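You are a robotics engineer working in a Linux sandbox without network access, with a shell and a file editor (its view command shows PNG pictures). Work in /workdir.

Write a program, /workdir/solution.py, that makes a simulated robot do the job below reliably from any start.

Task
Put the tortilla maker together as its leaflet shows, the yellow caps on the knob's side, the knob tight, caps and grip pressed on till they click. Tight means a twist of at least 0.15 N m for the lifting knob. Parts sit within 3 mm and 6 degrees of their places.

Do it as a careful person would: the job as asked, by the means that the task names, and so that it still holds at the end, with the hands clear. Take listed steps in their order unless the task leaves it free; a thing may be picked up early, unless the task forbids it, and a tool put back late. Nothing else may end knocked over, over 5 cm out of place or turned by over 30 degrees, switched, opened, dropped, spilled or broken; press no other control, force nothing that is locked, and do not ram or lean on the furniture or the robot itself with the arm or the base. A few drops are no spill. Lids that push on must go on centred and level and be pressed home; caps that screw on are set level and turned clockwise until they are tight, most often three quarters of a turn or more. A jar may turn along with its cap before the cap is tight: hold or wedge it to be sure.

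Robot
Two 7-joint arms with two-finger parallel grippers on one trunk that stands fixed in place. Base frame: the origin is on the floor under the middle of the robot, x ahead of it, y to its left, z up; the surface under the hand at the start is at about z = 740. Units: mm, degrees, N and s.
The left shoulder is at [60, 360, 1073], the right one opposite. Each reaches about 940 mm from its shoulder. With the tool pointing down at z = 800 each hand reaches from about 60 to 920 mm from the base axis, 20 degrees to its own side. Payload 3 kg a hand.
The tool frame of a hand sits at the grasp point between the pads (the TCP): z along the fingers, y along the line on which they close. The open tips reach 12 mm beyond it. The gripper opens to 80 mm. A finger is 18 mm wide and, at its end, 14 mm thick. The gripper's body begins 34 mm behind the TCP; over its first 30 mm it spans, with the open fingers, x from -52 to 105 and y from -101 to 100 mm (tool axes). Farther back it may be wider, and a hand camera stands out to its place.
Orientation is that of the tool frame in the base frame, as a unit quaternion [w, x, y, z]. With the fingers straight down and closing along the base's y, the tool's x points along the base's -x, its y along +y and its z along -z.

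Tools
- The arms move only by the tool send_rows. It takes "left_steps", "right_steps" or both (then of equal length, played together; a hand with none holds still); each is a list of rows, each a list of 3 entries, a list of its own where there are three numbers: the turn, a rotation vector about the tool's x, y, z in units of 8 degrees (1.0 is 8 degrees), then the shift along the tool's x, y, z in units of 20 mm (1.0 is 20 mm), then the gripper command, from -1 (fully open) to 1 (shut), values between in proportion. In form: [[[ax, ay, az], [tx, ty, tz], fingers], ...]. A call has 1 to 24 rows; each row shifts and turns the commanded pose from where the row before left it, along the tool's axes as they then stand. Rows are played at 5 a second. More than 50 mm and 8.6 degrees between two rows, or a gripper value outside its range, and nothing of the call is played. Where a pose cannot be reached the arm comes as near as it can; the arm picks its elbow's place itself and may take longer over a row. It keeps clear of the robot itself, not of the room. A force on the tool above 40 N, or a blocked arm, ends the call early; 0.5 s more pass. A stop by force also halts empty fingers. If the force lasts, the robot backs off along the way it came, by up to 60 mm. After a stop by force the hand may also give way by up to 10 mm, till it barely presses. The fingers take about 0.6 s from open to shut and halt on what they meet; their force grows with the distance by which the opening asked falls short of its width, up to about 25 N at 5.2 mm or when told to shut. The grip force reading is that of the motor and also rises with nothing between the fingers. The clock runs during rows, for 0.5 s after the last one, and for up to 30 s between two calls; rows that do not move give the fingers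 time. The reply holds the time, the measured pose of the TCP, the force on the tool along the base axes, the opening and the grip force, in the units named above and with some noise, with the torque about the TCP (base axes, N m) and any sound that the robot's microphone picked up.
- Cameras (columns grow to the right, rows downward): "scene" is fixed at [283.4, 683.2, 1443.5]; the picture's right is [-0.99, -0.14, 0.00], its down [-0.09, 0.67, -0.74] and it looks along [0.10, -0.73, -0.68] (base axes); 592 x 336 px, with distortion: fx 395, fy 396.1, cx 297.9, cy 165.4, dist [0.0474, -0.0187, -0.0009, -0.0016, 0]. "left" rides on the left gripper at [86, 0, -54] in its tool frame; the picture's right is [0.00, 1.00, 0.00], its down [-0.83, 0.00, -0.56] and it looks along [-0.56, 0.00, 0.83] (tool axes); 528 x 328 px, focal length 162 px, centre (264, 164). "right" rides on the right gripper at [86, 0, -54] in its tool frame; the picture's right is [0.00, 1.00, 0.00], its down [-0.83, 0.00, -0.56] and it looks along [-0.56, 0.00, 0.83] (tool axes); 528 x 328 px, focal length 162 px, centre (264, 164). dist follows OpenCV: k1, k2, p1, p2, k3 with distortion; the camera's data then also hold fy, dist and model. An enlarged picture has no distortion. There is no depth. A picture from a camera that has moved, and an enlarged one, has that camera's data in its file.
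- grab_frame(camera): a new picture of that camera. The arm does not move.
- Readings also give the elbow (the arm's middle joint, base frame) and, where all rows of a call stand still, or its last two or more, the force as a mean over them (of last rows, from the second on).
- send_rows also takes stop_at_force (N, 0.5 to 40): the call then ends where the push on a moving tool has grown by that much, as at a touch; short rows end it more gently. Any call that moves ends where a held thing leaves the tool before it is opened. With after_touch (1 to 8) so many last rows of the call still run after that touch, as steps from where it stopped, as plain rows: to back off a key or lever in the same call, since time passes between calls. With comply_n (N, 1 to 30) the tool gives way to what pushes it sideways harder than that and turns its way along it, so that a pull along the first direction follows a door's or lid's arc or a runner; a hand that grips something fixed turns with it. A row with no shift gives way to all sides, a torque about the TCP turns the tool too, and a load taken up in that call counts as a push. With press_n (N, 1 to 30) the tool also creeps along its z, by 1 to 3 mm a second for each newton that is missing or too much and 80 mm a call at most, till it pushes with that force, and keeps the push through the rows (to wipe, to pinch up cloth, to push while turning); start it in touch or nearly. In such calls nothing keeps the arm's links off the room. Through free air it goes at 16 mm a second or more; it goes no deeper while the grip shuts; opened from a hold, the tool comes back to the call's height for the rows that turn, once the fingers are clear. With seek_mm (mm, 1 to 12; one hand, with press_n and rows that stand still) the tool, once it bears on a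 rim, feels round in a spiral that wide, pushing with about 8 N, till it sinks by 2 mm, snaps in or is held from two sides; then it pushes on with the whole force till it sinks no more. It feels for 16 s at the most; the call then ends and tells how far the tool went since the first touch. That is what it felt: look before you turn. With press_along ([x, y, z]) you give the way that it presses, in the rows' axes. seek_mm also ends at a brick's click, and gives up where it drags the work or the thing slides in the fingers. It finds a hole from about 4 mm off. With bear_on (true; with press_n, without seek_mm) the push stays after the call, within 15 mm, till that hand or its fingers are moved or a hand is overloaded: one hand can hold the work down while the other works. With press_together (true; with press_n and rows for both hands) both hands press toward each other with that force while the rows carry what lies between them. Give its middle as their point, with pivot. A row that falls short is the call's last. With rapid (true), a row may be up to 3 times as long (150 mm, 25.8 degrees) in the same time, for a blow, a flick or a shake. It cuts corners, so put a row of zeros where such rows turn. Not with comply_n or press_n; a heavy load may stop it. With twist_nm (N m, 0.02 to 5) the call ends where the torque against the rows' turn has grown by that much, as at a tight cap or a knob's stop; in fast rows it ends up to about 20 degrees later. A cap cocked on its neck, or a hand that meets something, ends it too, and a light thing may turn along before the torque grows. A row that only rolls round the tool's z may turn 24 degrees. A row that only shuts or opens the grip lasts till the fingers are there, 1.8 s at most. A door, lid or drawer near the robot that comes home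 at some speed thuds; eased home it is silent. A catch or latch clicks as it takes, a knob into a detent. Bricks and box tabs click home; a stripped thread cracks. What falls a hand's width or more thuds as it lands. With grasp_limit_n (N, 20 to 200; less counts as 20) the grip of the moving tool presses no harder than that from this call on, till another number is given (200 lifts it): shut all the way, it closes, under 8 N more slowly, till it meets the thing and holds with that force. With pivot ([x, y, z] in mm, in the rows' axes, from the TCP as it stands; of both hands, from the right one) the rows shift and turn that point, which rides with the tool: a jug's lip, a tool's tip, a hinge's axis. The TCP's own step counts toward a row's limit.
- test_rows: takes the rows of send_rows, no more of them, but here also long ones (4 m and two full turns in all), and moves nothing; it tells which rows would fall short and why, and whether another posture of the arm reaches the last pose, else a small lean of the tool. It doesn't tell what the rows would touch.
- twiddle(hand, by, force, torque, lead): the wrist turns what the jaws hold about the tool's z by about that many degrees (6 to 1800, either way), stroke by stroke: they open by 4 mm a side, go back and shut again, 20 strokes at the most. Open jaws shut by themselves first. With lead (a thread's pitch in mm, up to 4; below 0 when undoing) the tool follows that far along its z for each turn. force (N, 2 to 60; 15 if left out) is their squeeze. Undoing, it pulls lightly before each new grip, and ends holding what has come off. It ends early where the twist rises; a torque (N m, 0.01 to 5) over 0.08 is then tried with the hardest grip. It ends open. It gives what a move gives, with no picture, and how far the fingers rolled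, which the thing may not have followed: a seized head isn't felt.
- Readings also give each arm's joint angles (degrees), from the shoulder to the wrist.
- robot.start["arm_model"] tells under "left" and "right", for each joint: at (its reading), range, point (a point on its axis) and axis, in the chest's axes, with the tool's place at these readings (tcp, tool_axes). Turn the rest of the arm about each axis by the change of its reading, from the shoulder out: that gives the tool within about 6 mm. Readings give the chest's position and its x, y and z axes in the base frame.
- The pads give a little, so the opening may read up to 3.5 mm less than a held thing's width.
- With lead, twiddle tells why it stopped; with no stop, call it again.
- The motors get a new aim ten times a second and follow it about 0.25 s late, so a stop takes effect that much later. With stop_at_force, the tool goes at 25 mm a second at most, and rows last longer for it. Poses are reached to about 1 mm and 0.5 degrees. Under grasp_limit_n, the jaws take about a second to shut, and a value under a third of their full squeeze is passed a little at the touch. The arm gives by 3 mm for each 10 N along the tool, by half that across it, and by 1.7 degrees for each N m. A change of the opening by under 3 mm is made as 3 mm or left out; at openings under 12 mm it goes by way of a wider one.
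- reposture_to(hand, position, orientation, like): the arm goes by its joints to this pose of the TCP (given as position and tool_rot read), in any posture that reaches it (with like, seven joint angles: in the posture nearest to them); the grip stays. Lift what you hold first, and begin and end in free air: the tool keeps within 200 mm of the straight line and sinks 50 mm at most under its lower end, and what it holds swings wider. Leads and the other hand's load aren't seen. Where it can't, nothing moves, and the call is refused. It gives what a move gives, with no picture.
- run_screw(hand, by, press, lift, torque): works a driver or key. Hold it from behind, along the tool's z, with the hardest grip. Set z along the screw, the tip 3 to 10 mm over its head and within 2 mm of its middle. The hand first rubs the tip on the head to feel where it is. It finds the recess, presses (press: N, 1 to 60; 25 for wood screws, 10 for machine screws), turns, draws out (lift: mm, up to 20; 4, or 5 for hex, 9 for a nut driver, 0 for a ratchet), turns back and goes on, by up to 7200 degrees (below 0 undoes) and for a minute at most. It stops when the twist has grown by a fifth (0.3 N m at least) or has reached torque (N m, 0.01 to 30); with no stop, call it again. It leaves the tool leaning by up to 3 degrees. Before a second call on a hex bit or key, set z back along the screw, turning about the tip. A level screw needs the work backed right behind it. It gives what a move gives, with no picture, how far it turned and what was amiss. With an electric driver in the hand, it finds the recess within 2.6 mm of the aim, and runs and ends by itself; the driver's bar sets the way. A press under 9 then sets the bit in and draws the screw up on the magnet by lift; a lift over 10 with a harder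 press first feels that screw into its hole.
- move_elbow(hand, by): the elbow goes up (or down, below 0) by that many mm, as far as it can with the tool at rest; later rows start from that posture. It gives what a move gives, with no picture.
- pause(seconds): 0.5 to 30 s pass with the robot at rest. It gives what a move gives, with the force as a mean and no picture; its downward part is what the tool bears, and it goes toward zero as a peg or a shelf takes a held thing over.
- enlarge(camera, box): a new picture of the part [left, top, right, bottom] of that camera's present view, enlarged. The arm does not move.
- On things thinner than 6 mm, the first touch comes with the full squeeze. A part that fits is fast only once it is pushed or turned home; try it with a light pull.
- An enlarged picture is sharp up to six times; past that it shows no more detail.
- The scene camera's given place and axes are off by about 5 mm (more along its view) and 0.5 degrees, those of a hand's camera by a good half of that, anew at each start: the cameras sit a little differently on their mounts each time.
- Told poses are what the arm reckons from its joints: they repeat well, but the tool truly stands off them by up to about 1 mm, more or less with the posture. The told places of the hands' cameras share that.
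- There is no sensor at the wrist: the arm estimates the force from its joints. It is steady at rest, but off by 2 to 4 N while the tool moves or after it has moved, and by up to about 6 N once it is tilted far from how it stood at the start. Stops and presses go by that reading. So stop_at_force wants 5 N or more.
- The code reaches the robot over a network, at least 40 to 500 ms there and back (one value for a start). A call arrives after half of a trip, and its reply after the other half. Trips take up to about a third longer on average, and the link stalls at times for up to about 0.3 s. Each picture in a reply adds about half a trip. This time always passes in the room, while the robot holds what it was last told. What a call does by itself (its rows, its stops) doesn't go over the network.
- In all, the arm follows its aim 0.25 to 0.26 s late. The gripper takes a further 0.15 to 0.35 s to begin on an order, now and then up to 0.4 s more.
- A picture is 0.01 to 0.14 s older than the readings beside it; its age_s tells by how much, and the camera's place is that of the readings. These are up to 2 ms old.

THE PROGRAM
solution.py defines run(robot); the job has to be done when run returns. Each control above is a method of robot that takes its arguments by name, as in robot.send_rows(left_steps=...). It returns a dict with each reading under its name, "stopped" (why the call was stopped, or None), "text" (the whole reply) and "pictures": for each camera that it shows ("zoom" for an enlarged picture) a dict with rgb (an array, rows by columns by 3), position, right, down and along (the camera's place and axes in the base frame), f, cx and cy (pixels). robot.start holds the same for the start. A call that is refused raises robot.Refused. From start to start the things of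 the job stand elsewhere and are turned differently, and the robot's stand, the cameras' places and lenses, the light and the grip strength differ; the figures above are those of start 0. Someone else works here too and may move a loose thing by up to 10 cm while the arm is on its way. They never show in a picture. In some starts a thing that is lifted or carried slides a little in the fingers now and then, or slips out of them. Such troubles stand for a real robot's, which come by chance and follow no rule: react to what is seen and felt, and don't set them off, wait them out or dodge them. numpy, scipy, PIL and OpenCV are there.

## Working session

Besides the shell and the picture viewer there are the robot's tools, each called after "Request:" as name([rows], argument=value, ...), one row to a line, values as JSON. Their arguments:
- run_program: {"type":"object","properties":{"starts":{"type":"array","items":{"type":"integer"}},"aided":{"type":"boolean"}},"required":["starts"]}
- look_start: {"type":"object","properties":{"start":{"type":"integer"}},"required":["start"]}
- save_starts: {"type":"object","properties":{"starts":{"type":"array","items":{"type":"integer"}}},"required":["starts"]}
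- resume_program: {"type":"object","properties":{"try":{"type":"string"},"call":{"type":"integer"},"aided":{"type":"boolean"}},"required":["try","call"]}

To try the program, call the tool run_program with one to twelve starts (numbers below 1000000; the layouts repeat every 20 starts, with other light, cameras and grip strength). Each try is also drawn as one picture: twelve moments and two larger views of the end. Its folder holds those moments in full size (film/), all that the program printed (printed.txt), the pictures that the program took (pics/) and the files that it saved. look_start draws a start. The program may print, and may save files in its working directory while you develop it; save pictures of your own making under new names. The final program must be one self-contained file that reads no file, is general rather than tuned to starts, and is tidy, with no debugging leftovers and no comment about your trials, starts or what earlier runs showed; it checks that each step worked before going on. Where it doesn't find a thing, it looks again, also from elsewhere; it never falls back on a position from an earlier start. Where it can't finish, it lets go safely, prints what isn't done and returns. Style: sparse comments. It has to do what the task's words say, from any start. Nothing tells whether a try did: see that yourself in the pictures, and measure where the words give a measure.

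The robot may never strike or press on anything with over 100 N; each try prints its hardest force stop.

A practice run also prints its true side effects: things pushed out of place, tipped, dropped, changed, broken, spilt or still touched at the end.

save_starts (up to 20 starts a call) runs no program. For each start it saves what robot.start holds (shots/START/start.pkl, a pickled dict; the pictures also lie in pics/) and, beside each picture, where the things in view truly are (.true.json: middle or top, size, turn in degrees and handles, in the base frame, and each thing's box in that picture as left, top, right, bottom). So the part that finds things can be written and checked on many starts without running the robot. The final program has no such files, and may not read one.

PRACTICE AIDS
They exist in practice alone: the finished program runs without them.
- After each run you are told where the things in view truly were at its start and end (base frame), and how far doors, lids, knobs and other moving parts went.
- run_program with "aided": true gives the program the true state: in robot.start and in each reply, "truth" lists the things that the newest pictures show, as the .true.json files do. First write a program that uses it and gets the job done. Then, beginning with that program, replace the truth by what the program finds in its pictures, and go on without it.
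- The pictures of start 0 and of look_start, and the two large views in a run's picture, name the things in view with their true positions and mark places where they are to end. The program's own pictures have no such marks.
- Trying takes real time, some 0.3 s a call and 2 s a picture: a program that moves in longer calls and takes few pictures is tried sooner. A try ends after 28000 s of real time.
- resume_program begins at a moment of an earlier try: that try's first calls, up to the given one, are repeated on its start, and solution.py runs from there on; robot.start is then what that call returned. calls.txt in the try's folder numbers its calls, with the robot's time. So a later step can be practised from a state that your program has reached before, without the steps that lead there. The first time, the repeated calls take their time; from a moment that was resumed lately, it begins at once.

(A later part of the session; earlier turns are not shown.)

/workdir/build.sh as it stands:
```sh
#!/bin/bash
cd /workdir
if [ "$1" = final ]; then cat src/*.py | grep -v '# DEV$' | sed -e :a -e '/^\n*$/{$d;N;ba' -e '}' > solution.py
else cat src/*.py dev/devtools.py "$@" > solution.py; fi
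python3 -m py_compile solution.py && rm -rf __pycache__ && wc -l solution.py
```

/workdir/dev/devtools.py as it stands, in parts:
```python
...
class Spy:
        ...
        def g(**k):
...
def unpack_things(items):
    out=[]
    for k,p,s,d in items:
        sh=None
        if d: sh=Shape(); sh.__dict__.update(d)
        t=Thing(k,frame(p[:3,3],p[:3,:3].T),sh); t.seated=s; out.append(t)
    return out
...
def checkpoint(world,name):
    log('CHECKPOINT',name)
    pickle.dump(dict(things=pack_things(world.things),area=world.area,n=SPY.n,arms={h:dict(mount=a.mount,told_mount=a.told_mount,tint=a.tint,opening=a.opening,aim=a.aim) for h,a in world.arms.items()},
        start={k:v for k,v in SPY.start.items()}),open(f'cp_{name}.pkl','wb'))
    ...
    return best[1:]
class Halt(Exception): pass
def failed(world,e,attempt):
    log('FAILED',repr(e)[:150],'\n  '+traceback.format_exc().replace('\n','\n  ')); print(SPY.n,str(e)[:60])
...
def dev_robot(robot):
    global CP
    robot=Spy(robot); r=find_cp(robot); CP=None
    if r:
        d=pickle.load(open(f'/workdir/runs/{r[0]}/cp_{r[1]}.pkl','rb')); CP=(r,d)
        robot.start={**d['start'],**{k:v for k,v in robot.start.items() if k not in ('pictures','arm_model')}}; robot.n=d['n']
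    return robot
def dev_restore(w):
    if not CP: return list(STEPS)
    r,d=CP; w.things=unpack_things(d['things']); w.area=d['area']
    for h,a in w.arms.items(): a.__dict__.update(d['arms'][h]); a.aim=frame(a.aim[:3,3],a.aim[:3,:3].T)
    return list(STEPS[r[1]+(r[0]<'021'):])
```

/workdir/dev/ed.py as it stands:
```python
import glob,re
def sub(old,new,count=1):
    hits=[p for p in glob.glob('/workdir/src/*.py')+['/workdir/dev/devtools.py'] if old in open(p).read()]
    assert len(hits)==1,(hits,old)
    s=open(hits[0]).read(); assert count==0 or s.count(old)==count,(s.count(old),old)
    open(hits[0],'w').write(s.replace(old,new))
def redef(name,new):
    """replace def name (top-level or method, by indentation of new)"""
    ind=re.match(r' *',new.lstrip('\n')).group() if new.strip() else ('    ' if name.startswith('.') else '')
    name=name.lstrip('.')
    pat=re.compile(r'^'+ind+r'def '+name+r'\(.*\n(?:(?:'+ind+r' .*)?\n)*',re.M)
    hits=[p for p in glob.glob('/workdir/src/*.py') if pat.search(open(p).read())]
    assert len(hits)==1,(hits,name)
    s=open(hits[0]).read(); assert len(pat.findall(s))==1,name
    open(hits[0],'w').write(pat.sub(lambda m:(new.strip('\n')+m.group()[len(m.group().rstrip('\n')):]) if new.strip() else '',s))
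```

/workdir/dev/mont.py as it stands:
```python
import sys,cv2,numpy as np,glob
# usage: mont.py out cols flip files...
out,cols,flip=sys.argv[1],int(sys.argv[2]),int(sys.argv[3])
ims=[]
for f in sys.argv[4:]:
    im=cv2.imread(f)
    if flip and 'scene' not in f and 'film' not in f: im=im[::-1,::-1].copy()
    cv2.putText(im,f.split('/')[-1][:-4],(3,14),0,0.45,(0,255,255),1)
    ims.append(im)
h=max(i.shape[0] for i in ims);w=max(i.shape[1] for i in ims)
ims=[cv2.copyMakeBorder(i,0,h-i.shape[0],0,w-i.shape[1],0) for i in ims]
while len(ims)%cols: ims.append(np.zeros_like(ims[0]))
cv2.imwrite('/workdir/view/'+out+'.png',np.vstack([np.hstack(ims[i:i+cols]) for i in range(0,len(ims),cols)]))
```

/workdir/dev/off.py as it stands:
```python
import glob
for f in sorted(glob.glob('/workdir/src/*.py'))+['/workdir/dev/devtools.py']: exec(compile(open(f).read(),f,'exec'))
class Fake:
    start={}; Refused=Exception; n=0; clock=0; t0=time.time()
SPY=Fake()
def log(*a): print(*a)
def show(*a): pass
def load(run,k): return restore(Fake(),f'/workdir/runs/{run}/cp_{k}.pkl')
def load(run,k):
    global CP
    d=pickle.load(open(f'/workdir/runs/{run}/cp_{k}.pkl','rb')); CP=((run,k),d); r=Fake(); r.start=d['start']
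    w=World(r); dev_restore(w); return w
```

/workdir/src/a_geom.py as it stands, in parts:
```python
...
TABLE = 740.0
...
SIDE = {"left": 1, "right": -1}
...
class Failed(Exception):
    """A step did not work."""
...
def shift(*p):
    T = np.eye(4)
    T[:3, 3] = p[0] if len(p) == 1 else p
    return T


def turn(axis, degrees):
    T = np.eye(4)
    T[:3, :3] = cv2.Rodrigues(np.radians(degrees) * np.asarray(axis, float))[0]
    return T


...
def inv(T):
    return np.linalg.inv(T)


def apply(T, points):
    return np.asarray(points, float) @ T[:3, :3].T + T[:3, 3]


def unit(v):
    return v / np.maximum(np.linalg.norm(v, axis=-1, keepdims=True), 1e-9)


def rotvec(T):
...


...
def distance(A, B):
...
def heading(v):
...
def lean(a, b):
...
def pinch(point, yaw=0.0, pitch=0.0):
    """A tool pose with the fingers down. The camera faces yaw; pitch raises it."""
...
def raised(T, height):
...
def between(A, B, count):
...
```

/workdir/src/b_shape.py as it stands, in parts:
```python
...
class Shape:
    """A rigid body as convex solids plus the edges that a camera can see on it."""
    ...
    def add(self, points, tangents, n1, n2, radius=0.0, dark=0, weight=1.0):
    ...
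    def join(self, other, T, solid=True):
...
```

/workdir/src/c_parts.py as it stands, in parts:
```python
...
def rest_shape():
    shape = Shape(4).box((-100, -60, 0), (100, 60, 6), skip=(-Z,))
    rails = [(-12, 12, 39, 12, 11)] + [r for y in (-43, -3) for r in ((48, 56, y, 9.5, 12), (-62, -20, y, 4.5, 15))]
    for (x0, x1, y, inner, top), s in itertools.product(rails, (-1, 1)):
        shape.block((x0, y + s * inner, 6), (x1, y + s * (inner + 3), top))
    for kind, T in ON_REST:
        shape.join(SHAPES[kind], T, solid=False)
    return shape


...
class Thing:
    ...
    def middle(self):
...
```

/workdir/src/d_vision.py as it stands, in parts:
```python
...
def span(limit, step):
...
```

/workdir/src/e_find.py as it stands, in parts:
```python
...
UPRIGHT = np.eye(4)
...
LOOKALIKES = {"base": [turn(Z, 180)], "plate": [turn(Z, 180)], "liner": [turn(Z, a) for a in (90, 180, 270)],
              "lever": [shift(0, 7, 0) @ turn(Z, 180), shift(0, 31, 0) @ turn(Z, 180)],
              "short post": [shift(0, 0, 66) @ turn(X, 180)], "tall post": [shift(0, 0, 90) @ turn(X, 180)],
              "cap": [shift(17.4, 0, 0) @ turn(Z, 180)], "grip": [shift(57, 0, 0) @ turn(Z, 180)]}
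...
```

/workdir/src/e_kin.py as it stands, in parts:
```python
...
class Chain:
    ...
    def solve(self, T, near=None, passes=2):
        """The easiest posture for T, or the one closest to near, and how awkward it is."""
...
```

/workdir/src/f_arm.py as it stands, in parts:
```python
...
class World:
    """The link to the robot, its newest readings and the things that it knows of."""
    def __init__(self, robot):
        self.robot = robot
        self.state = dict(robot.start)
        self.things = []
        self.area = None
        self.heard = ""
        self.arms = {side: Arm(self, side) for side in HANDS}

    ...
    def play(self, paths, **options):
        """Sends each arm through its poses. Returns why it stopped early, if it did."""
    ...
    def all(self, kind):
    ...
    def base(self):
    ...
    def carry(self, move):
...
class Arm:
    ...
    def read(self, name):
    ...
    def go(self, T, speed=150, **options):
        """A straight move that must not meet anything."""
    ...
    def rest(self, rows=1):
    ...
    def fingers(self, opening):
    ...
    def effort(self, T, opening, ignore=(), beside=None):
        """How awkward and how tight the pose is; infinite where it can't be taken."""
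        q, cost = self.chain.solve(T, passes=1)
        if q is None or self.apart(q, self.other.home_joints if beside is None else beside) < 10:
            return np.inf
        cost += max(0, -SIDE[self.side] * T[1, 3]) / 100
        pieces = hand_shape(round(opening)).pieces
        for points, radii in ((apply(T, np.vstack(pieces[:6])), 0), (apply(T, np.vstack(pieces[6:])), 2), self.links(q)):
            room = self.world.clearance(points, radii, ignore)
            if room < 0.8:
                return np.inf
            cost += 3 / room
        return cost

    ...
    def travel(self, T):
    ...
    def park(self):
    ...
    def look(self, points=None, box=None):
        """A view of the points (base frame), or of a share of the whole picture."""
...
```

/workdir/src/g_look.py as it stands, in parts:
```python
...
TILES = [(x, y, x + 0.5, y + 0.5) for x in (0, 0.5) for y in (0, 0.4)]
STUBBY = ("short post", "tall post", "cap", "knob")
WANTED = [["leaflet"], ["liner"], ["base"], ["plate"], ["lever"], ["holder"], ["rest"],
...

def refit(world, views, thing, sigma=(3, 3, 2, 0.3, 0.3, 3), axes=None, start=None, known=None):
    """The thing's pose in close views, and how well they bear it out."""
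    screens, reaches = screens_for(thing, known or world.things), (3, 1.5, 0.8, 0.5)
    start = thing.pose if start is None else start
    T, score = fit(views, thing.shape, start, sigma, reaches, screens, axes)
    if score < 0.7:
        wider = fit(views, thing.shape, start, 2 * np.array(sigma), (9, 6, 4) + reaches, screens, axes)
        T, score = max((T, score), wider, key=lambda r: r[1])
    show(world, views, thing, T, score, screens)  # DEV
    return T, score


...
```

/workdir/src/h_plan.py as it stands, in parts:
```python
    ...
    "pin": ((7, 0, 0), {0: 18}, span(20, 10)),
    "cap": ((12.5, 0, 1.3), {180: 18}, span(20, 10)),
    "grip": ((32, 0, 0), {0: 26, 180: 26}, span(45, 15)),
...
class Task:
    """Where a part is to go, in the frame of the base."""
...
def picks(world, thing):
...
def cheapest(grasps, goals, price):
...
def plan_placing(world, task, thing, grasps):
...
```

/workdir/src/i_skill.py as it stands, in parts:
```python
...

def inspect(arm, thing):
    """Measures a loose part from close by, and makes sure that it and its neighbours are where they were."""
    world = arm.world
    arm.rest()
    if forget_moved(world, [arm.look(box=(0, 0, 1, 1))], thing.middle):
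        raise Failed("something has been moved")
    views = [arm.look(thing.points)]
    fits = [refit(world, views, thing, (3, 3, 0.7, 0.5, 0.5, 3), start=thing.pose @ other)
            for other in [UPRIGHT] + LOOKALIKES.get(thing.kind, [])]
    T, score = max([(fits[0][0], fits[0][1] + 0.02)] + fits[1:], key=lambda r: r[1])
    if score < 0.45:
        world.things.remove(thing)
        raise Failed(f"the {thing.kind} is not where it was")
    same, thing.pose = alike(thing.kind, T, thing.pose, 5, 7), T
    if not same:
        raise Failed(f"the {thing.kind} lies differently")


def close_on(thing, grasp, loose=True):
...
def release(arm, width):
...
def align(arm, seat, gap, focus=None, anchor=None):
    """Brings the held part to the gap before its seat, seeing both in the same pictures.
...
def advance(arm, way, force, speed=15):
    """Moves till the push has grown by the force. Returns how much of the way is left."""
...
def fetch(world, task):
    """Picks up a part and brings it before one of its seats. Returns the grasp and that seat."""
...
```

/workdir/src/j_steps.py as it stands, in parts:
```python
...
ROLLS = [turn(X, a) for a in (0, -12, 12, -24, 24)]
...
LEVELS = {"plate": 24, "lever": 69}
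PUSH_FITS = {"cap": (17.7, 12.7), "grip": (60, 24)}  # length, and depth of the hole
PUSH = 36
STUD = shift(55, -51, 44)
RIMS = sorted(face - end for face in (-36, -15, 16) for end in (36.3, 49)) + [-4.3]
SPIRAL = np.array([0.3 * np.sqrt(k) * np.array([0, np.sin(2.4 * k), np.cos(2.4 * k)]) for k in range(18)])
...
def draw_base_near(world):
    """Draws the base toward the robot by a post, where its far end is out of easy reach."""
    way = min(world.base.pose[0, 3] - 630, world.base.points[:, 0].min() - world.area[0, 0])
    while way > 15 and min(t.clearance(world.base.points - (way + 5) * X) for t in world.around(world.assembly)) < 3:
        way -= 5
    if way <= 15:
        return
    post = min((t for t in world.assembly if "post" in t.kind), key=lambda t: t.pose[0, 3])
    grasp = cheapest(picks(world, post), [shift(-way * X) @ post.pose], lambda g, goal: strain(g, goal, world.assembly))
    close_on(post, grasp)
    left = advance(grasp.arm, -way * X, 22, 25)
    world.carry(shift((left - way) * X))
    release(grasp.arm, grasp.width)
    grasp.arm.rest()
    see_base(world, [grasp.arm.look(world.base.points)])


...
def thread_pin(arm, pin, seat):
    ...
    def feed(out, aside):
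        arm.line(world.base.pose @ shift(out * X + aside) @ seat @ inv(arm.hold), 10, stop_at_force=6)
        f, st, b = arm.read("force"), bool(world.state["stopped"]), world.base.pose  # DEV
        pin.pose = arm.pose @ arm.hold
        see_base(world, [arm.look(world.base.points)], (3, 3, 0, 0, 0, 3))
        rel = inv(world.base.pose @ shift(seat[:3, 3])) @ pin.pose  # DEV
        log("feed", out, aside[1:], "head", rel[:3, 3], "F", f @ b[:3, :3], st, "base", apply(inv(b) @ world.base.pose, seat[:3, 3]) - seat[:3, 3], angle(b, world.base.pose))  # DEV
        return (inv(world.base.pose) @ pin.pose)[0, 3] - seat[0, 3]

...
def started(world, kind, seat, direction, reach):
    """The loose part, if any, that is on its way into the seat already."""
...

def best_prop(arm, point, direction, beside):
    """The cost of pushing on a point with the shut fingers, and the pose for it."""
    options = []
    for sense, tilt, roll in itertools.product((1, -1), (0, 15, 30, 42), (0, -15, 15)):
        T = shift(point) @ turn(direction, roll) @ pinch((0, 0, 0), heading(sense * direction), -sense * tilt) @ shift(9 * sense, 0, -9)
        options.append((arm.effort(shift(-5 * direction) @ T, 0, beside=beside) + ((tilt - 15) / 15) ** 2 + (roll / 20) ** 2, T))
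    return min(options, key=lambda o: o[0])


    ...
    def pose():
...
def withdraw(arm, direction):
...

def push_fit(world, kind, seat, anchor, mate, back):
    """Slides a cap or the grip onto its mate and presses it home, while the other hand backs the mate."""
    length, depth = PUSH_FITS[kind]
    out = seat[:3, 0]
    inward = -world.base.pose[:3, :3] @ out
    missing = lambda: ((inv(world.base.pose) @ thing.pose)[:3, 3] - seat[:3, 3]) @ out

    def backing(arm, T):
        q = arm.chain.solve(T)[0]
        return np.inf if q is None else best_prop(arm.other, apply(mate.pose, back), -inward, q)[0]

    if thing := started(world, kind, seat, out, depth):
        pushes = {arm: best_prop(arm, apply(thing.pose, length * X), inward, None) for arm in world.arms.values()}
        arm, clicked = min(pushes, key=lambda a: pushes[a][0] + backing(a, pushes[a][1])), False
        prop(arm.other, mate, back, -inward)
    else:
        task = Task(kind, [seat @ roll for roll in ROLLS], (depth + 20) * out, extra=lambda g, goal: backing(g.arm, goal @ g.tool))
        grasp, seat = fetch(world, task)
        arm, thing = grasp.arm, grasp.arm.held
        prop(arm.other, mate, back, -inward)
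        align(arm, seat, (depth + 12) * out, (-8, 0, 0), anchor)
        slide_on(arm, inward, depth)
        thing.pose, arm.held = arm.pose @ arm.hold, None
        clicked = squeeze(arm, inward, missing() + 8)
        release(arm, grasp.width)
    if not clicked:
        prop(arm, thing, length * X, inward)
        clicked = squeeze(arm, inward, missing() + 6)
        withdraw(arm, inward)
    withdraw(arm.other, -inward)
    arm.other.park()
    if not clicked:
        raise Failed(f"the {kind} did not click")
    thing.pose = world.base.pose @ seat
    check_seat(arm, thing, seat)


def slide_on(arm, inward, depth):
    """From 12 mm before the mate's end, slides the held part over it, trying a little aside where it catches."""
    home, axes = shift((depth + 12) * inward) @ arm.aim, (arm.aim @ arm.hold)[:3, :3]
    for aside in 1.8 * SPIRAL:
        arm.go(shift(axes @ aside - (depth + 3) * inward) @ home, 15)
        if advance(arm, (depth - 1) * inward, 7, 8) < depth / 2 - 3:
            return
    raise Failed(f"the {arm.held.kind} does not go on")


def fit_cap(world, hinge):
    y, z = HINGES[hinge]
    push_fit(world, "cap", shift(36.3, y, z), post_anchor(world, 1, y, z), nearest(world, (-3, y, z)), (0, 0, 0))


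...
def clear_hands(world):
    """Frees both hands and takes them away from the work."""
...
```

View /workdir/view/m.png

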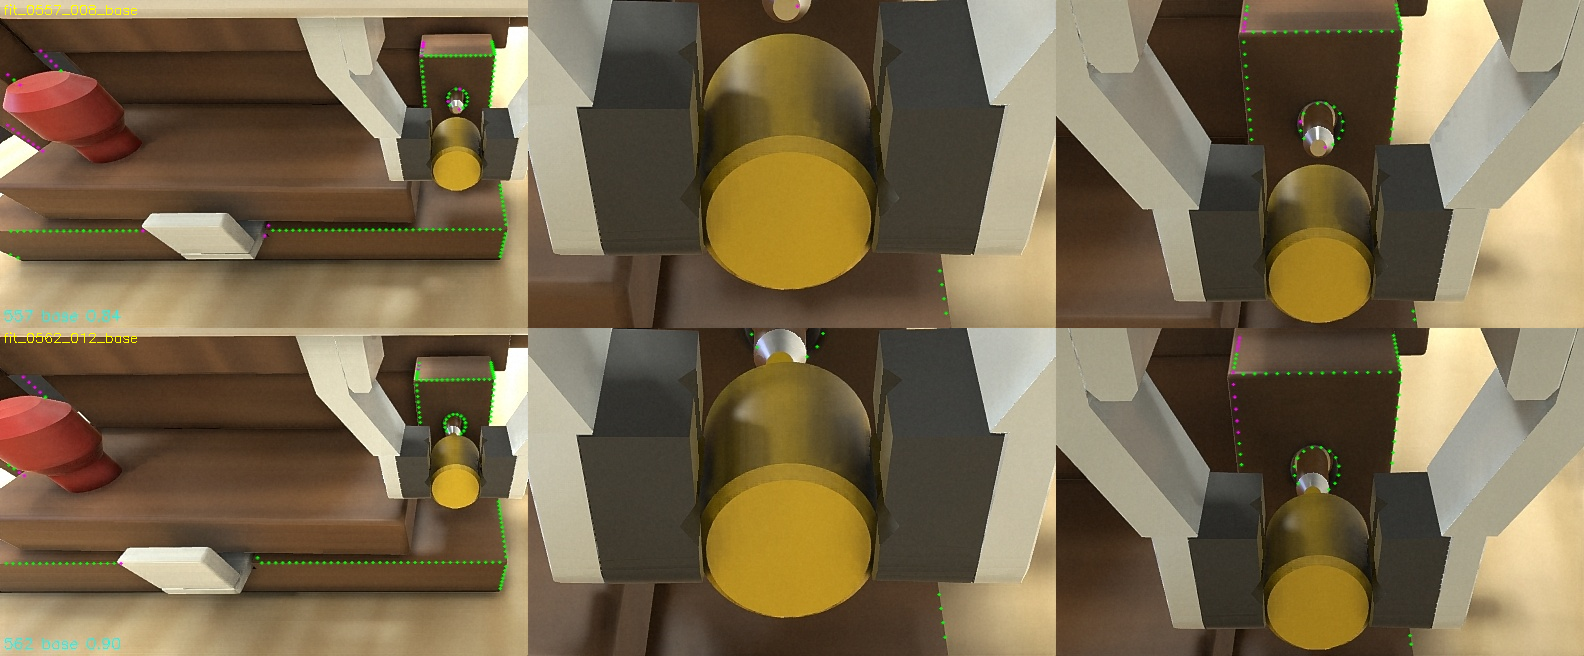

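```bash
cd /workdir && grep -A23 -E "^#57[34]" runs/025_start13/raw.txt | grep -v -E "chest|grasp|gap"; python3 - <<'E'
exec(open('dev/off.py').read())
w=load('022_start13',12); print(w.base.pose); L,R=w.arms.values(); print(L.chain.low,L.chain.high,R.chain.low,R.chain.high)
E
```

```text
#573 send_rows {}
clock: 685.5
left_position: [464.6, -46.1, 823.1]
left_tool_rot: [0.09, 0.676, 0.726, -0.089]
left_force: [-1.7, 18.9, -0.3]
left_wrist_torque: [0.15, 0.03, -0.11]
left_joint angles: [27.0, 26.8, 17.1, 128.9, 10.5, 15.4, -54.2]
left_elbow: [238.9, 242.2, 1320.1]
right_position: [470.4, -161.3, 828.4]
right_tool_rot: [-0.001, 0.726, -0.688, 0.002]
right_force: [-2.6, -23.3, 6.9]
right_wrist_torque: [-0.3, -0.11, -0.03]
right_joint angles: [23.3, 12.9, 2.3, 145.8, -2.0, 21.1, -65.7]
right_elbow: [197.1, -297.0, 1363.0]
left joints allow a turn about the tool's z of: [210.0, 0.0]
right joints allow a turn about the tool's z of: [20.0, -190.0]
#574 send_rows {}
clock: 686.4
left_position: [464.4, -45.8, 823.0]
left_tool_rot: [0.089, 0.676, 0.726, -0.088]
left_force: [0.5, 2.5, -0.1]
left_wrist_torque: [-0.08, 0.15, -0.19]
left_joint angles: [27.0, 26.7, 17.0, 128.9, 10.4, 15.5, -54.1]
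left_elbow: [238.1, 242.1, 1319.8]
right_position: [470.4, -161.5, 828.5]
right_tool_rot: [-0.001, 0.727, -0.687, 0.002]
right_force: [-1.4, -3.1, 1.4]
right_wrist_torque: [-0.04, -0.02, -0.03]
right_joint angles: [23.2, 12.8, 2.4, 145.9, -2.1, 21.1, -65.7]
right_elbow: [197.0, -298.0, 1363.0]
left joints allow a turn about the tool's z of: [210.0, -10.0]
right joints allow a turn about the tool's z of: [60.0, -180.0]
stops so far: 1
stopped in row 2 (left hand): the arm was blocked (hand on something outside); the commanded pose is now the measured one
[[   0.06    1.      0.    569.65]
 [  -1.      0.06    0.   -109.13]
 [   0.     -0.      1.    739.67]
 [   0.      0.      0.      1.  ]]
[-164.  -99. -164.    6. -164.  -33. -209.] [164.  99. 164. 174. 164. 179. 119.] [-164.  -99. -164.    6. -164.  -33. -209.] [164.  99. 164. 174. 164. 179. 119.]
```

View /workdir/runs/025_start13/film.png

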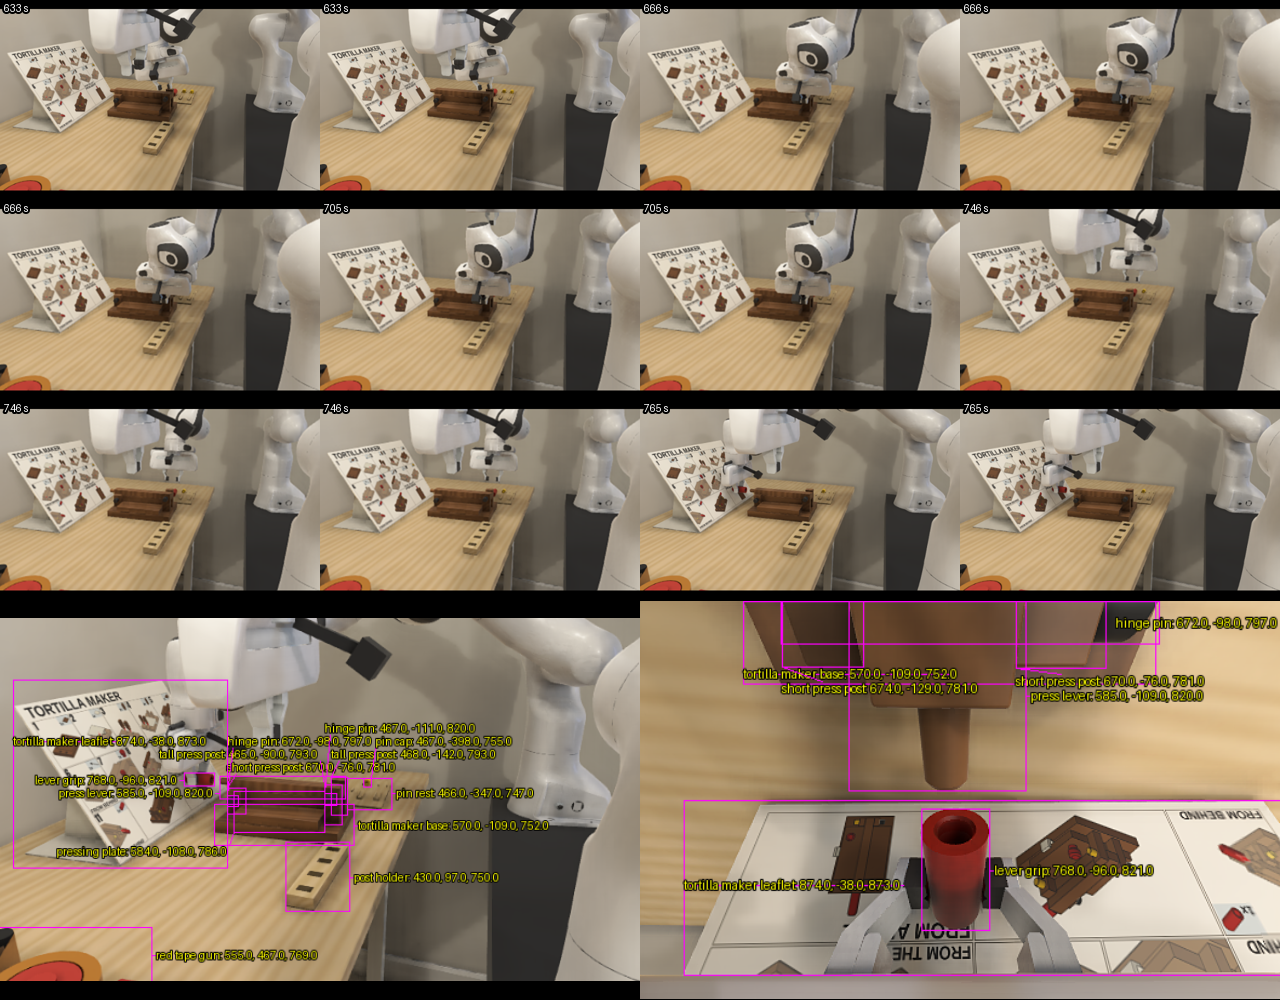

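```bash
cd /workdir/dev && python3 - <<'E'
import json,glob
zs={}
for f in glob.glob('/workdir/shots/*/pics/000_*.true.json'):
    for t in json.load(open(f))['things']:
        if 'post' in t['name'] or 'rest' in t['name']: zs.setdefault((t['name'],tuple(t['foot_top_z'])),set()).add(int(f.split('/')[3]))
for k,v in sorted(zs.items()): print(k,sorted(v))
from ed import *
sub('''PUSH = 36\n''','')
sub('''"cap": (17.7, 12.7), "grip": (60, 24)}  # length, and depth of the hole''','''"cap": (18, 11.5), "grip": (60, 24)}  # length, and how far it goes over its mate''')
sub('shift(36.3, y, z), post_anchor','shift(37.5, y, z), post_anchor')
redef('best_prop','''
def best_prop(arm, point, direction, beside, tilts=(0, 15, 30, 42)):
    """The cost of pushing on a point with the side of the shut fingers, and the pose for it."""
    options = []
    for sense, tilt, roll in itertools.product((1, -1), tilts, span(30, 15)):
        T = shift(point) @ turn(direction, roll) @ pinch((0, 0, 0), heading(sense * direction), -sense * tilt)
        T = T @ shift(9 * sense, 0, -10 if tilt else -4)
        cost = arm.effort(shift(-5 * direction) @ T, 0, beside=beside) + ((tilt - 15) / 15) ** 2 + (roll / 20) ** 2
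        if np.isfinite(cost):
            cost += arm.effort(raised(shift(-12 * direction) @ T, 40), 0, beside=beside)
        options.append((cost, T))
    return min(options, key=lambda o: o[0])
''')
redef('prop','''
def prop(arm, point, direction, **options):
    """Sets the shut fingers against a point."""
    cost, T = best_prop(arm, point, direction, arm.other.read("joint angles"), **options)
    if np.isinf(cost):
        raise Failed(f"no way for the {arm.side} hand to push")
    arm.fingers(0)
    arm.travel(shift(-12 * direction) @ T)
    advance(arm, 13 * direction, 6, 10)
''')
redef('squeeze','''
def squeeze(arm, direction):
    """Presses both hands toward each other, harder and harder, till what lies between them snaps."""
    world, helper = arm.world, arm.other
    apart = distance(arm.pose, helper.pose)
    for _ in range(16):
        pushes = np.array([-arm.read("force"), helper.read("force")]) @ direction
        log("squeeze", pushes, apart - distance(arm.pose, helper.pose), arm.read("force"))  # DEV
        if "snap" in world.heard or pushes.min() > 29 or pushes.max() > 34 or distance(arm.pose, helper.pose) < apart - 12:
            break
        uneven = np.clip(0.15 * (pushes[1] - pushes[0]), -1.5, 1.5)
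        world.play({hand: between(hand.aim, shift((step + uneven) * direction) @ hand.aim, 2) for hand, step in ((arm, 1.8), (helper, -1.8))})
    world.play({hand: between(hand.aim, hand.pose, 5) for hand in (arm, helper)})
''')
redef('push_fit','''
def push_fit(world, kind, seat, anchor, mate, back):
    """Slides a cap or the grip onto its mate and presses it home, while the other hand backs the mate."""
    length, depth = PUSH_FITS[kind]
    out = seat[:3, 0]
    inward = -world.base.pose[:3, :3] @ out
    if any(t.seated and distance(t.pose, world.base.pose @ seat) < 8 for t in world.all(kind)):
        return

    def backing(grasp, goal):
        q = grasp.arm.chain.solve(goal @ grasp.tool)[0]
        return best_prop(grasp.arm.other, apply(mate.pose, back), -inward, q)[0]

    world.heard = ""
    if thing := started(world, kind, seat, out, depth - 3):
        grasp = easiest(world, thing, backing)
        arm = grasp.arm
        close_on(thing, grasp, loose=False)
        arm.hold = inv(arm.aim) @ thing.pose
        prop(arm.other, apply(mate.pose, back), -inward)
    else:
        grasp, seat = fetch(world, Task(kind, [seat @ roll for roll in ROLLS], (depth + 20) * out, extra=backing))
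        arm, thing = grasp.arm, grasp.arm.held
        prop(arm.other, apply(mate.pose, back), -inward)
        align(arm, seat, (depth + 12) * out, (-8, 0, 0), anchor)
        slide_on(arm, inward, depth)
    thing.pose, arm.held = arm.pose @ arm.hold, None
    squeeze(arm, inward) if not SKIP else None
    thing.pose, thing.seated = world.base.pose @ seat, "snap" in world.heard
    release(arm, grasp.width)
    if not thing.seated:
        prop(arm, apply(thing.pose, (length + 2) * X), inward, tilts=[0])
        squeeze(arm, inward)
        thing.seated = "snap" in world.heard
        withdraw(arm, inward)
    withdraw(arm.other, -inward)
    arm.other.park()
    if not thing.seated:
        raise Failed(f"the {kind} did not click")
    arm.rest()
    see_base(world, [arm.look(world.base.points)])
''')
redef('slide_on','''
def slide_on(arm, inward, depth):
    """From 12 mm before the mate's end, slides the held part over it, trying a little aside where it catches."""
    start, axes, backed_at = shift(9 * inward) @ arm.aim, (arm.aim @ arm.hold)[:3, :3], arm.other.pose
    for aside in 1.8 * SPIRAL:
        arm.go(shift(axes @ aside) @ start, 15)
        left = advance(arm, (depth + 0.5) * inward, 7, 8) + (arm.other.pose - backed_at)[:3, 3] @ inward
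        if left < depth / 2 - 2:
            return
    raise Failed(f"the {arm.held.kind} does not go on")
''')
redef('easiest','''
def easiest(world, thing, extra=None):
    """The best grasp on a part that stays where it is; a hand that is near it is preferred."""
    price = lambda g, pose: distance(g.arm.aim, pose) / 100 + (extra(g, pose) if extra else 0)
    grasps = picks(world, thing)
    if grasp := cheapest(grasps, [thing.pose], price):
        return grasp
    raise Failed(f"no way to take hold of the {thing.kind}")
''')
sub('''        if q is None or self.apart(q, self.other.home_joints if beside is None else beside) < 10:
            return np.inf
        cost += max(0, -SIDE[self.side] * T[1, 3]) / 100
''','''        apart = 0 if q is None else self.apart(q, self.other.home_joints if beside is None else beside)
        if apart < 15:
            return np.inf
        cost += max(0, -SIDE[self.side] * T[1, 3]) / 100 + 30 / (apart - 10)
''')
redef('see_base','''
def see_base(world, views):
    """Measures the base with its posts. Once the plate hides most of it, its height is taken as known."""
    base, whole = world.base, Shape()
    for thing in world.assembly:
        if thing is base or "post" in thing.kind:
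            whole.join(thing.shape, inv(base.pose) @ thing.pose)
    others = [t for t in world.things if t is not base and not (t.seated and "post" in t.kind)]
    covered = any(t.kind == "plate" for t in world.assembly)
    start = shift(*base.pose[:2, 3], np.median(world.heights)) @ turn(Z, heading(base.pose[:3, 0]))
    T, score = refit(world, views, Thing("base", start, whole), FLAT if covered else (3, 3, 2, 0.3, 0.3, 3), known=others)
    if score < 0.45:
        raise Failed("the base is not where it was")
    if not covered:
        world.heights.append(T[2, 3])
    world.carry(T @ inv(base.pose))
''')
sub("see_base(world, [arm.look(world.base.points)], (3, 3, 0, 0, 0, 3))","see_base(world, [arm.look(world.base.points)])")
sub("sigma=(3, 3, 2, 0.3, 0.3, 3), axes=None, start=None, known=None","sigma, axes=None, start=None, known=None")
sub('''STUBBY = (''','''FLAT = (3, 3, 0, 0, 0, 3)  # the freedom of a thing that slides on a level surface
STUBBY = (''')
sub('''        self.heard = ""
        self.arms''','''        self.heights = [TABLE]  # of the base's underside, as measured so far
        self.heard = ""
        self.arms''')
sub('''def inspect(arm, thing):''','''def grounded(thing):
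    """The pose set exactly level on the table, in the holder or on the rest; None where the part doesn't lie so."""
    up = max(np.vstack([thing.pose[:3, :3].T, -thing.pose[:3, :3].T]), key=lambda axis: axis[2])
    T = shift(thing.middle) @ turn(unit(np.cross(up, Z)), lean(up, Z)) @ shift(-thing.middle) @ thing.pose
    drop = min(apply(T, thing.shape.skin)[:, 2].min() - TABLE - np.array([-0.5, 5.5]), key=abs)
    return raised(T, -drop) if lean(up, Z) < 2.5 and abs(drop) < 2.5 else None


def inspect(arm, thing):''')
sub('''    fits = [refit(world, views, thing, (3, 3, 0.7, 0.5, 0.5, 3), start=thing.pose @ other)
            for other in [UPRIGHT] + LOOKALIKES.get(thing.kind, [])]''','''    level = grounded(thing)
    start, freedom = (thing.pose, (3, 3, 0.7, 0.5, 0.5, 3)) if level is None else (level, FLAT)
    fits = [refit(world, views, thing, freedom, start=start @ other) for other in [UPRIGHT] + LOOKALIKES.get(thing.kind, [])]''')
sub('''(-12, 12, 39, 12, 11)''','''(-12, 12, 39, 12, 12)''')
sub('''"cap": ((12.5, 0, 1.3)''','''"cap": ((12.5, 0, 1.6)''')
sub("area=world.area,n=SPY.n,","area=world.area,n=SPY.n,heights=world.heights,")
sub("r,d=CP; w.things=unpack_things(d['things']); w.area=d['area']","r,d=CP; w.things=unpack_things(d['things']); w.area=d['area']; w.heights=d.get('heights',[739.2])")
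sub("class Halt(Exception): pass","class Halt(Exception): pass\nSKIP=False")
E
cd ..; cat > dev/x_cap.py <<'E'
STOP=True
WANT=[('022_start13',12)]
def run(robot):
  global SKIP
  robot=dev_robot(robot); w=World(robot); dev_restore(w)
  for f,a,SKIP in ((fit_cap,('plate',),True),(fit_cap,('lever',),False),(fit_grip,(),False)):
    try: f(w,*a)
    except Exception as e:
      log(traceback.format_exc()); print('CRASH',repr(e)[:100])
      if 'click' not in str(e): return
      [t for t in w.all('cap') if t.middle[2]>780][0].seated=True
  clear_hands(w)
E
./build.sh dev/x_cap.py; python3 - <<'E'
exec(open('dev/off.py').read())
w=load('022_start13',12); L,R=w.arms.values()
lever=w.all('lever')[0]; seat=shift(0,125,80)@turn(Z,90); inward=-w.base.pose[:3,1]
def backing(grasp, goal):
    q = grasp.arm.chain.solve(goal @ grasp.tool)[0]
    c,T=best_prop(grasp.arm.other, apply(lever.pose,(0,-118,11)), -inward, q)
    print(grasp.arm.side,rotvec(goal@grasp.tool),c,T[:3,2],T[:3,0], np.isfinite(c) and grasp.arm.other.apart(grasp.arm.other.chain.solve(T)[0],q)); return c
t=w.all('grip')[0]; t0=time.time()
p=plan_placing(w,Task('grip',[seat@r for r in ROLLS],44*seat[:3,0],extra=backing),t,picks(w,t)); print(p and p.cost,time.time()-t0)
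E
```

```text
('pin rest', (740.0, 755.0)) [0, 1, 2, 3, 4, 5, 6, 7, 8, 9, 10, 11, 12, 13, 14, 15, 16, 17, 18, 19]
('post holder', (740.0, 761.0)) [0, 1, 2, 3, 4, 5, 7, 8, 9, 11, 12, 13, 14, 15, 16, 18]
('short press post', (740.0, 760.0)) [16]
('short press post', (740.0, 770.0)) [5, 6]
('short press post', (740.0, 806.0)) [0, 1, 2, 3, 4, 5, 6, 7, 8, 9, 10, 11, 12, 13, 14, 15, 16, 17, 18, 19]
('short press post', (743.0, 811.0)) [3]
('tall press post', (736.0, 780.0)) [8]
('tall press post', (740.0, 770.0)) [12]
('tall press post', (740.0, 830.0)) [0, 1, 2, 3, 4, 5, 6, 7, 8, 9, 10, 11, 12, 13, 14, 15, 16, 17, 18, 19]
2027 solution.py
right [   5.72 -179.87    0.44] 7.782588964708166 [ 0.5   0.03 -0.87] [-0.86 -0.06 -0.5 ] 40.0
right [ -5.68 178.54 -19.21] 7.692595619514089 [ 0.5   0.03 -0.87] [0.86 0.06 0.5 ] 40.0
right [   5.67 -178.55  -18.33] 7.446250937371337 [ 0.26  0.02 -0.97] [-0.96 -0.06 -0.26] 35.067364347090745
right [ -5.59 175.19 -37.69] 9.369071277230484 [ 0.51 -0.19 -0.84] [-0.86 -0.18 -0.48] 40.0
right [   5.56 -175.29  -36.81] 6.994720801171454 [ 0.26  0.02 -0.97] [-0.96 -0.06 -0.26] 40.0
right [   9.56 -160.88  -33.14] 5.8016001784469005 [ 0.26  0.02 -0.97] [-0.96 -0.06 -0.26] 40.0
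right [-178.18   -5.72  -23.39] 7.782588964708166 [ 0.5   0.03 -0.87] [-0.86 -0.06 -0.5 ] 40.0
right [166.63   7.67  22.44] 8.038165221608386 [ 0.5   0.03 -0.87] [-0.86 -0.06 -0.5 ] 40.0
right [-166.53   -3.03  -21.3 ] 7.782588964708166 [ 0.5   0.03 -0.87] [-0.86 -0.06 -0.5 ] 40.0
right [   5.72 -179.87    0.44] 7.782588964708166 [ 0.5   0.03 -0.87] [-0.86 -0.06 -0.5 ] 40.0
right [ -5.68 178.54 -19.21] 7.64763964453285 [ 0.5   0.03 -0.87] [0.86 0.06 0.5 ] 40.0
right [   5.67 -178.55  -18.33] 7.232377894502399 [ 0.26  0.02 -0.97] [-0.96 -0.06 -0.26] 35.844903517467515
right [ -5.59 175.19 -37.69] 9.339950285297277 [ 0.51 -0.19 -0.84] [-0.86 -0.18 -0.48] 40.0
right [   5.56 -175.29  -36.81] 6.705793527215299 [ 0.26  0.02 -0.97] [-0.96 -0.06 -0.26] 40.0
right [ -5.3  164.96   0.29] 7.782588964708166 [ 0.5   0.03 -0.87] [-0.86 -0.06 -0.5 ] 40.0
right [ -7.53 163.71 -16.93] 8.042782585760914 [ 0.5   0.03 -0.87] [-0.86 -0.06 -0.5 ] 40.0
right [ -3.   164.55  17.57] 7.782588964708166 [ 0.5   0.03 -0.87] [-0.86 -0.06 -0.5 ] 40.0
right [ -9.69 160.8  -33.94] 9.25418875012464 [ 0.51 -0.19 -0.84] [-0.86 -0.18 -0.48] 40.0
right [ -0.66 162.45  34.76] 7.782588964708166 [ 0.5   0.03 -0.87] [-0.86 -0.06 -0.5 ] 40.0
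right [   5.72 -179.87    0.44] 7.743401821210172 [ 0.5   0.03 -0.87] [0.86 0.06 0.5 ] 40.0
right [ -5.68 178.54 -19.21] 7.605789204375904 [ 0.5   0.03 -0.87] [0.86 0.06 0.5 ] 40.0
right [   5.67 -178.55  -18.33] 7.048106514183105 [ 0.26  0.02 -0.97] [-0.96 -0.06 -0.26] 36.64033014845472
right [ -5.59 175.19 -37.69] 9.307907414610026 [ 0.51 -0.19 -0.84] [-0.86 -0.18 -0.48] 40.0
right [   5.56 -175.29  -36.81] 6.484779676660281 [ 0.26  0.02 -0.97] [-0.96 -0.06 -0.26] 40.0
right [   9.56 -160.88  -33.14] 5.75937806477228 [ 0.26  0.02 -0.97] [-0.96 -0.06 -0.26] 40.0
right [-178.18   -5.72  -23.39] 7.782588964708166 [ 0.5   0.03 -0.87] [-0.86 -0.06 -0.5 ] 40.0
right [166.63   7.67  22.44] 8.023810817048455 [ 0.5   0.03 -0.87] [-0.86 -0.06 -0.5 ] 40.0
right [-166.53   -3.03  -21.3 ] 7.782588964708166 [ 0.5   0.03 -0.87] [-0.86 -0.06 -0.5 ] 40.0
right [154.67   9.32  21.37] 9.138576928448126 [ 0.51 -0.19 -0.84] [-0.86 -0.18 -0.48] 40.0
right [-154.83   -0.63  -19.26] 7.782588964708166 [ 0.5   0.03 -0.87] [-0.86 -0.06 -0.5 ] 40.0
right [ -5.3  164.96   0.29] 7.782588964708166 [ 0.5   0.03 -0.87] [-0.86 -0.06 -0.5 ] 40.0
right [ -7.53 163.71 -16.93] 8.021495712668573 [ 0.5   0.03 -0.87] [-0.86 -0.06 -0.5 ] 40.0
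right [ -3.   164.55  17.57] 7.782588964708166 [ 0.5   0.03 -0.87] [-0.86 -0.06 -0.5 ] 40.0
right [ -9.69 160.8  -33.94] 9.138674390363873 [ 0.51 -0.19 -0.84] [-0.86 -0.18 -0.48] 40.0
right [ -0.66 162.45  34.76] 7.782588964708166 [ 0.5   0.03 -0.87] [-0.86 -0.06 -0.5 ] 40.0
right [   9.56 -160.88  -33.14] 5.719881439969567 [ 0.26  0.02 -0.97] [-0.96 -0.06 -0.26] 40.0
right [-178.18   -5.72  -23.39] 7.782588964708166 [ 0.5   0.03 -0.87] [-0.86 -0.06 -0.5 ] 40.0
right [166.63   7.67  22.44] 8.00201741137214 [ 0.5   0.03 -0.87] [-0.86 -0.06 -0.5 ] 40.0
right [-166.53   -3.03  -21.3 ] 7.782588964708166 [ 0.5   0.03 -0.87] [-0.86 -0.06 -0.5 ] 40.0
right [154.67   9.32  21.37] 9.044540301911189 [ 0.51 -0.19 -0.84] [-0.86 -0.18 -0.48] 40.0
right [-154.83   -0.63  -19.26] 7.782588964708166 [ 0.5   0.03 -0.87] [-0.86 -0.06 -0.5 ] 40.0
right [ -5.3  164.96   0.29] 7.782588964708166 [ 0.5   0.03 -0.87] [-0.86 -0.06 -0.5 ] 40.0
right [ -7.53 163.71 -16.93] 8.006356410867065 [ 0.5   0.03 -0.87] [-0.86 -0.06 -0.5 ] 40.0
right [ -3.   164.55  17.57] 7.782588964708166 [ 0.5   0.03 -0.87] [-0.86 -0.06 -0.5 ] 40.0
right [ -9.69 160.8  -33.94] 9.04462016842082 [ 0.51 -0.19 -0.84] [-0.86 -0.18 -0.48] 40.0
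right [ -0.66 162.45  34.76] 7.782588964708166 [ 0.5   0.03 -0.87] [-0.86 -0.06 -0.5 ] 40.0
right [-173.15   -5.62  -46.33] 11.576287974887498 [ 0.66  0.23 -0.72] [-0.75  0.13 -0.65] 40.0
right [162.92   9.89  44.17] 8.379822829654044 [ 0.5   0.03 -0.87] [-0.86 -0.06 -0.5 ] 40.0
right [-162.19   -0.69  -42.82] 11.702766739712375 [ 0.66  0.23 -0.72] [-0.75  0.13 -0.65] 40.0
right [-173.15   -5.62  -46.33] 11.576287974887498 [ 0.66  0.23 -0.72] [-0.75  0.13 -0.65] 40.0
right [162.92   9.89  44.17] 8.415671026989282 [ 0.5   0.03 -0.87] [-0.86 -0.06 -0.5 ] 40.0
right [-162.19   -0.69  -42.82] 11.725180721668274 [ 0.66  0.23 -0.72] [-0.75  0.13 -0.65] 40.0
right [-173.15   -5.62  -46.33] 11.576287974887498 [ 0.66  0.23 -0.72] [-0.75  0.13 -0.65] 40.0
right [162.92   9.89  44.17] 8.353357556800688 [ 0.5   0.03 -0.87] [-0.86 -0.06 -0.5 ] 40.0
right [-162.19   -0.69  -42.82] 11.681210577797756 [ 0.66  0.23 -0.72] [-0.75  0.13 -0.65] 40.0
12.2025292741681 13.077049493789673
```

```bash
cd /workdir && sed -i 's|+ 30 / (apart - 10)$|+ 30 / (apart - 10) - 1|' src/f_arm.py && ./build.sh dev/x_cap.py
```

```text
2027 solution.py
```

Request:
resume_program(try="019_start13", call=530)

```text
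start 13: the program ran to its end; ended at 747 s after 94 calls; force stops 0; side effects: tortilla pin1 is still touched; tortilla cap1 is still touched; picture: runs/028_start13/film.png
truly, at the start (base frame, mm): tortilla maker base middle [570.0, -109.0, 752.0], turned -86.0 degrees; press liner middle [672.0, -357.0, 751.0], turned -173.0 degrees; short press post middle [396.0, -201.0, 773.0], turned 90.0 degrees; short press post middle [363.0, 20.0, 773.0], turned 53.0 degrees; tall press post middle [370.0, 88.0, 785.0], turned 15.0 degrees; tall press post middle [454.0, 257.0, 785.0], turned 114.0 degrees; pressing plate middle [643.0, 108.0, 762.0], turned -90.0 degrees; press lever middle [635.0, 269.0, 751.0], turned -102.0 degrees; hinge pin middle [420.0, -311.0, 755.0], turned 4.0 degrees; hinge pin middle [460.0, -308.0, 755.0], turned 4.0 degrees; lifting knob middle [472.0, -515.0, 754.0], turned 169.0 degrees; pin cap middle [425.0, -401.0, 755.0], turned 4.0 degrees; pin cap middle [465.0, -399.0, 755.0], turned 4.0 degrees; lever grip middle [503.0, -344.0, 759.0], turned 4.0 degrees; post holder middle [430.0, 97.0, 750.0], turned -90.0 degrees; pin rest middle [464.0, -347.0, 747.0], turned -86.0 degrees
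truly, at the end (base frame, mm): tortilla maker base middle [570.0, -109.0, 752.0], turned -86.0 degrees; press liner middle [570.0, -123.0, 771.0], turned -86.0 degrees; short press post middle [674.0, -129.0, 781.0], turned 93.0 degrees; short press post middle [670.0, -77.0, 781.0], turned -86.0 degrees; tall press post middle [468.0, -143.0, 793.0], turned -86.0 degrees; tall press post middle [465.0, -91.0, 793.0], turned 94.0 degrees; pressing plate middle [585.0, -108.0, 786.0], turned -87.0 degrees; press lever middle [585.0, -110.0, 820.0], turned -86.0 degrees; hinge pin middle [672.0, -100.0, 797.0], turned 1.0 degrees; hinge pin middle [467.0, -115.0, 820.0], turned -176.0 degrees; lifting knob middle [522.0, -166.0, 798.0], turned -60.0 degrees; pin cap middle [678.0, -159.0, 773.0], turned 92.0 degrees; pin cap middle [472.0, -189.0, 820.0], turned 1.0 degrees; post holder middle [430.0, 97.0, 750.0], turned -90.0 degrees; pin rest middle [464.0, -347.0, 747.0], turned -86.0 degrees; tortilla maker leaflet middle [874.0, -38.0, 873.0], turned -86.0 degrees
truly, parts that move: brown carton right bottom flap turns from 90 (shut) to 0 (open) degrees: -0 at the start, -0 to -0 on the way, -0 at the end; brown carton right wall turns from 90 (shut) to 0 (open) degrees: 2 at the start, 2 to 2 on the way, 2 at the end
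CRASH Failed('the cap did not click')
CRASH Failed('the cap does not hold still')
```

```bash
cd /workdir/runs/028_start13 && cut -c1-150 log.txt | grep -v -E "^    |^$"
```

```text
[530 0s r6] take cap right [ 424.79 -400.89  753.65] 8.09 [-180.    0.    0.]
[538 652s r20] advance [  0.  -0. -25.] moved [  0.5   0.1 -25.5] left -0.50 [0.3 0.5 1.5] False
[539 654s r21] closed 17.00 38.9 [0.1 0.3 1.4]
[549 670s r45] advance [  0.83 -12.97   0.06] moved [  1.2 -12.1  -0.1] left 0.85 [-0.3  1.8  0.1] False
[553 671s r51] anchor [ 2.96 -0.31  0.  ]
[553 671s r51] align cap daim [-0.12  5.64 -0.86] 0.36 hold [-12.82  -0.07   9.34] base [ 569.96 -108.71  739.2 ] [ -0.     0.   -86.13]
[558 674s r64] anchor [ 2.72 -0.31  0.  ]
[558 674s r64] align cap daim [-0.06  0.12  0.06] 0.02 hold [-12.93  -0.07   9.4 ] base [ 569.89 -108.75  739.2 ] [  0.    -0.   -86.11]
[561 680s r81] advance [-0.76 11.98 -0.06] moved [ 0.  12.5  0.3] left -0.47 [-3.6  0.   0.3] False
[568 690s r110] advance [-0.83 12.97 -0.06] moved [-0.6 13.   0. ] left -0.01 [-0.1  1.  -0.9] False
[568 690s r110] squeeze [-1.01  2.21] 0.00 [-0.1  1.  -0.9]
[569 691s r114] squeeze [0.19 3.65] 2.91 [-1.6 -0.3 -1.3]
[570 692s r117] squeeze [-0.22  4.66] 5.59 [-0.3  0.2 -0.6]
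[571 693s r120] squeeze [3.24 7.63] 5.74 [-0.9 -3.3  0.3]
[572 694s r123] squeeze [ 7.64 10.28] 5.97 [-0.8 -7.7  0.7]
[573 695s r127] squeeze [12.5  13.49] 6.06 [ -1.3 -12.6   1.2]
[574 696s r130] squeeze [15.33 17.06] 5.92 [ -2.4 -15.5   1.9]
[575 697s r133] squeeze [18.44 19.06] 5.94 [ -2.  -18.6   2. ]
[576 698s r137] squeeze [22.78 22.41] 6.16 [ -1.3 -22.9   2.4]
[577 699s r140] squeeze [24.97 27.68] 6.32 [  0.2 -25.    2.2]
[578 700s r144] squeeze [30.27 29.13] 6.42 [ -1.3 -30.4   3.5]
[584 711s r160] Traceback (most recent call last):
  File "solution.py", line 2022, in run
  File "solution.py", line 1836, in fit_cap
  File "solution.py", line 1818, in push_fit
<run_path>.Failed: the cap did not click
[584 711s r162] take cap right [ 464.72 -398.55  753.46] 8.38 [-180.    0.    0.]
[591 721s r170] advance [  0.  -0. -25.] moved [ -0.2   0.2 -25.3] left -0.30 [2.1 0.7 1.1] False
[592 722s r171] closed 16.90 38.9 [2.3 0.7 1. ]
[599 734s r188] advance [  0.88 -12.97   0.  ] moved [  0.7 -12.6  -0.1] left 0.38 [ 1.   1.2 -0.4] False
[603 735s r196] anchor [ 3.74 -0.04  0.  ]
[603 735s r196] align cap daim [-0.39  4.67 -0.18] 0.09 hold [-12.66  -0.03   9.91] base [ 569.97 -108.78  739.2 ] [ -0.   -0.  -86.2]
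[608 738s r206] anchor [ 0.52 -0.06  0.  ]
[608 738s r206] align cap daim [-0.05  3.24  0.01] 0.01 hold [-12.68  -0.04   9.92] base [ 570.13 -108.71  739.2 ] [ -0.     0.   -86.19]
[613 740s r216] anchor [2.88 0.01 0.  ]
[613 740s r216] align cap daim [ 0.19 -2.54  0.03] 0.03 hold [-12.71  -0.04   9.95] base [ 570.13 -108.92  739.2 ] [ -0.    -0.   -86.22]
[618 743s r225] anchor [ 0.39 -0.06  0.  ]
[618 743s r225] align cap daim [-0.06  2.76  0.02] 0.02 hold [-12.73  -0.05   9.97] base [ 570.35 -108.65  739.2 ] [  0.     0.   -86.24]
[623 746s r235] anchor [3.02 0.01 0.  ]
[623 746s r235] align cap daim [ 0.05 -2.69 -0.03] 0.02 hold [-12.71  -0.04   9.94] base [ 570.13 -108.72  739.2 ] [  0.     0.   -86.22]
[624 747s r238] Traceback (most recent call last):
  File "solution.py", line 2022, in run
  File "solution.py", line 1836, in fit_cap
  File "solution.py", line 1804, in push_fit
  File "solution.py", line 1449, in align
<run_path>.Failed: the cap does not hold still
```

```bash
cd /workdir/runs/028_start13 && python3 ../../dev/mont.py m 1 0 fit_0558_*short.jpg fit_0603_*tall*.jpg fit_0608_*base.jpg
```

```text
(no output)
```

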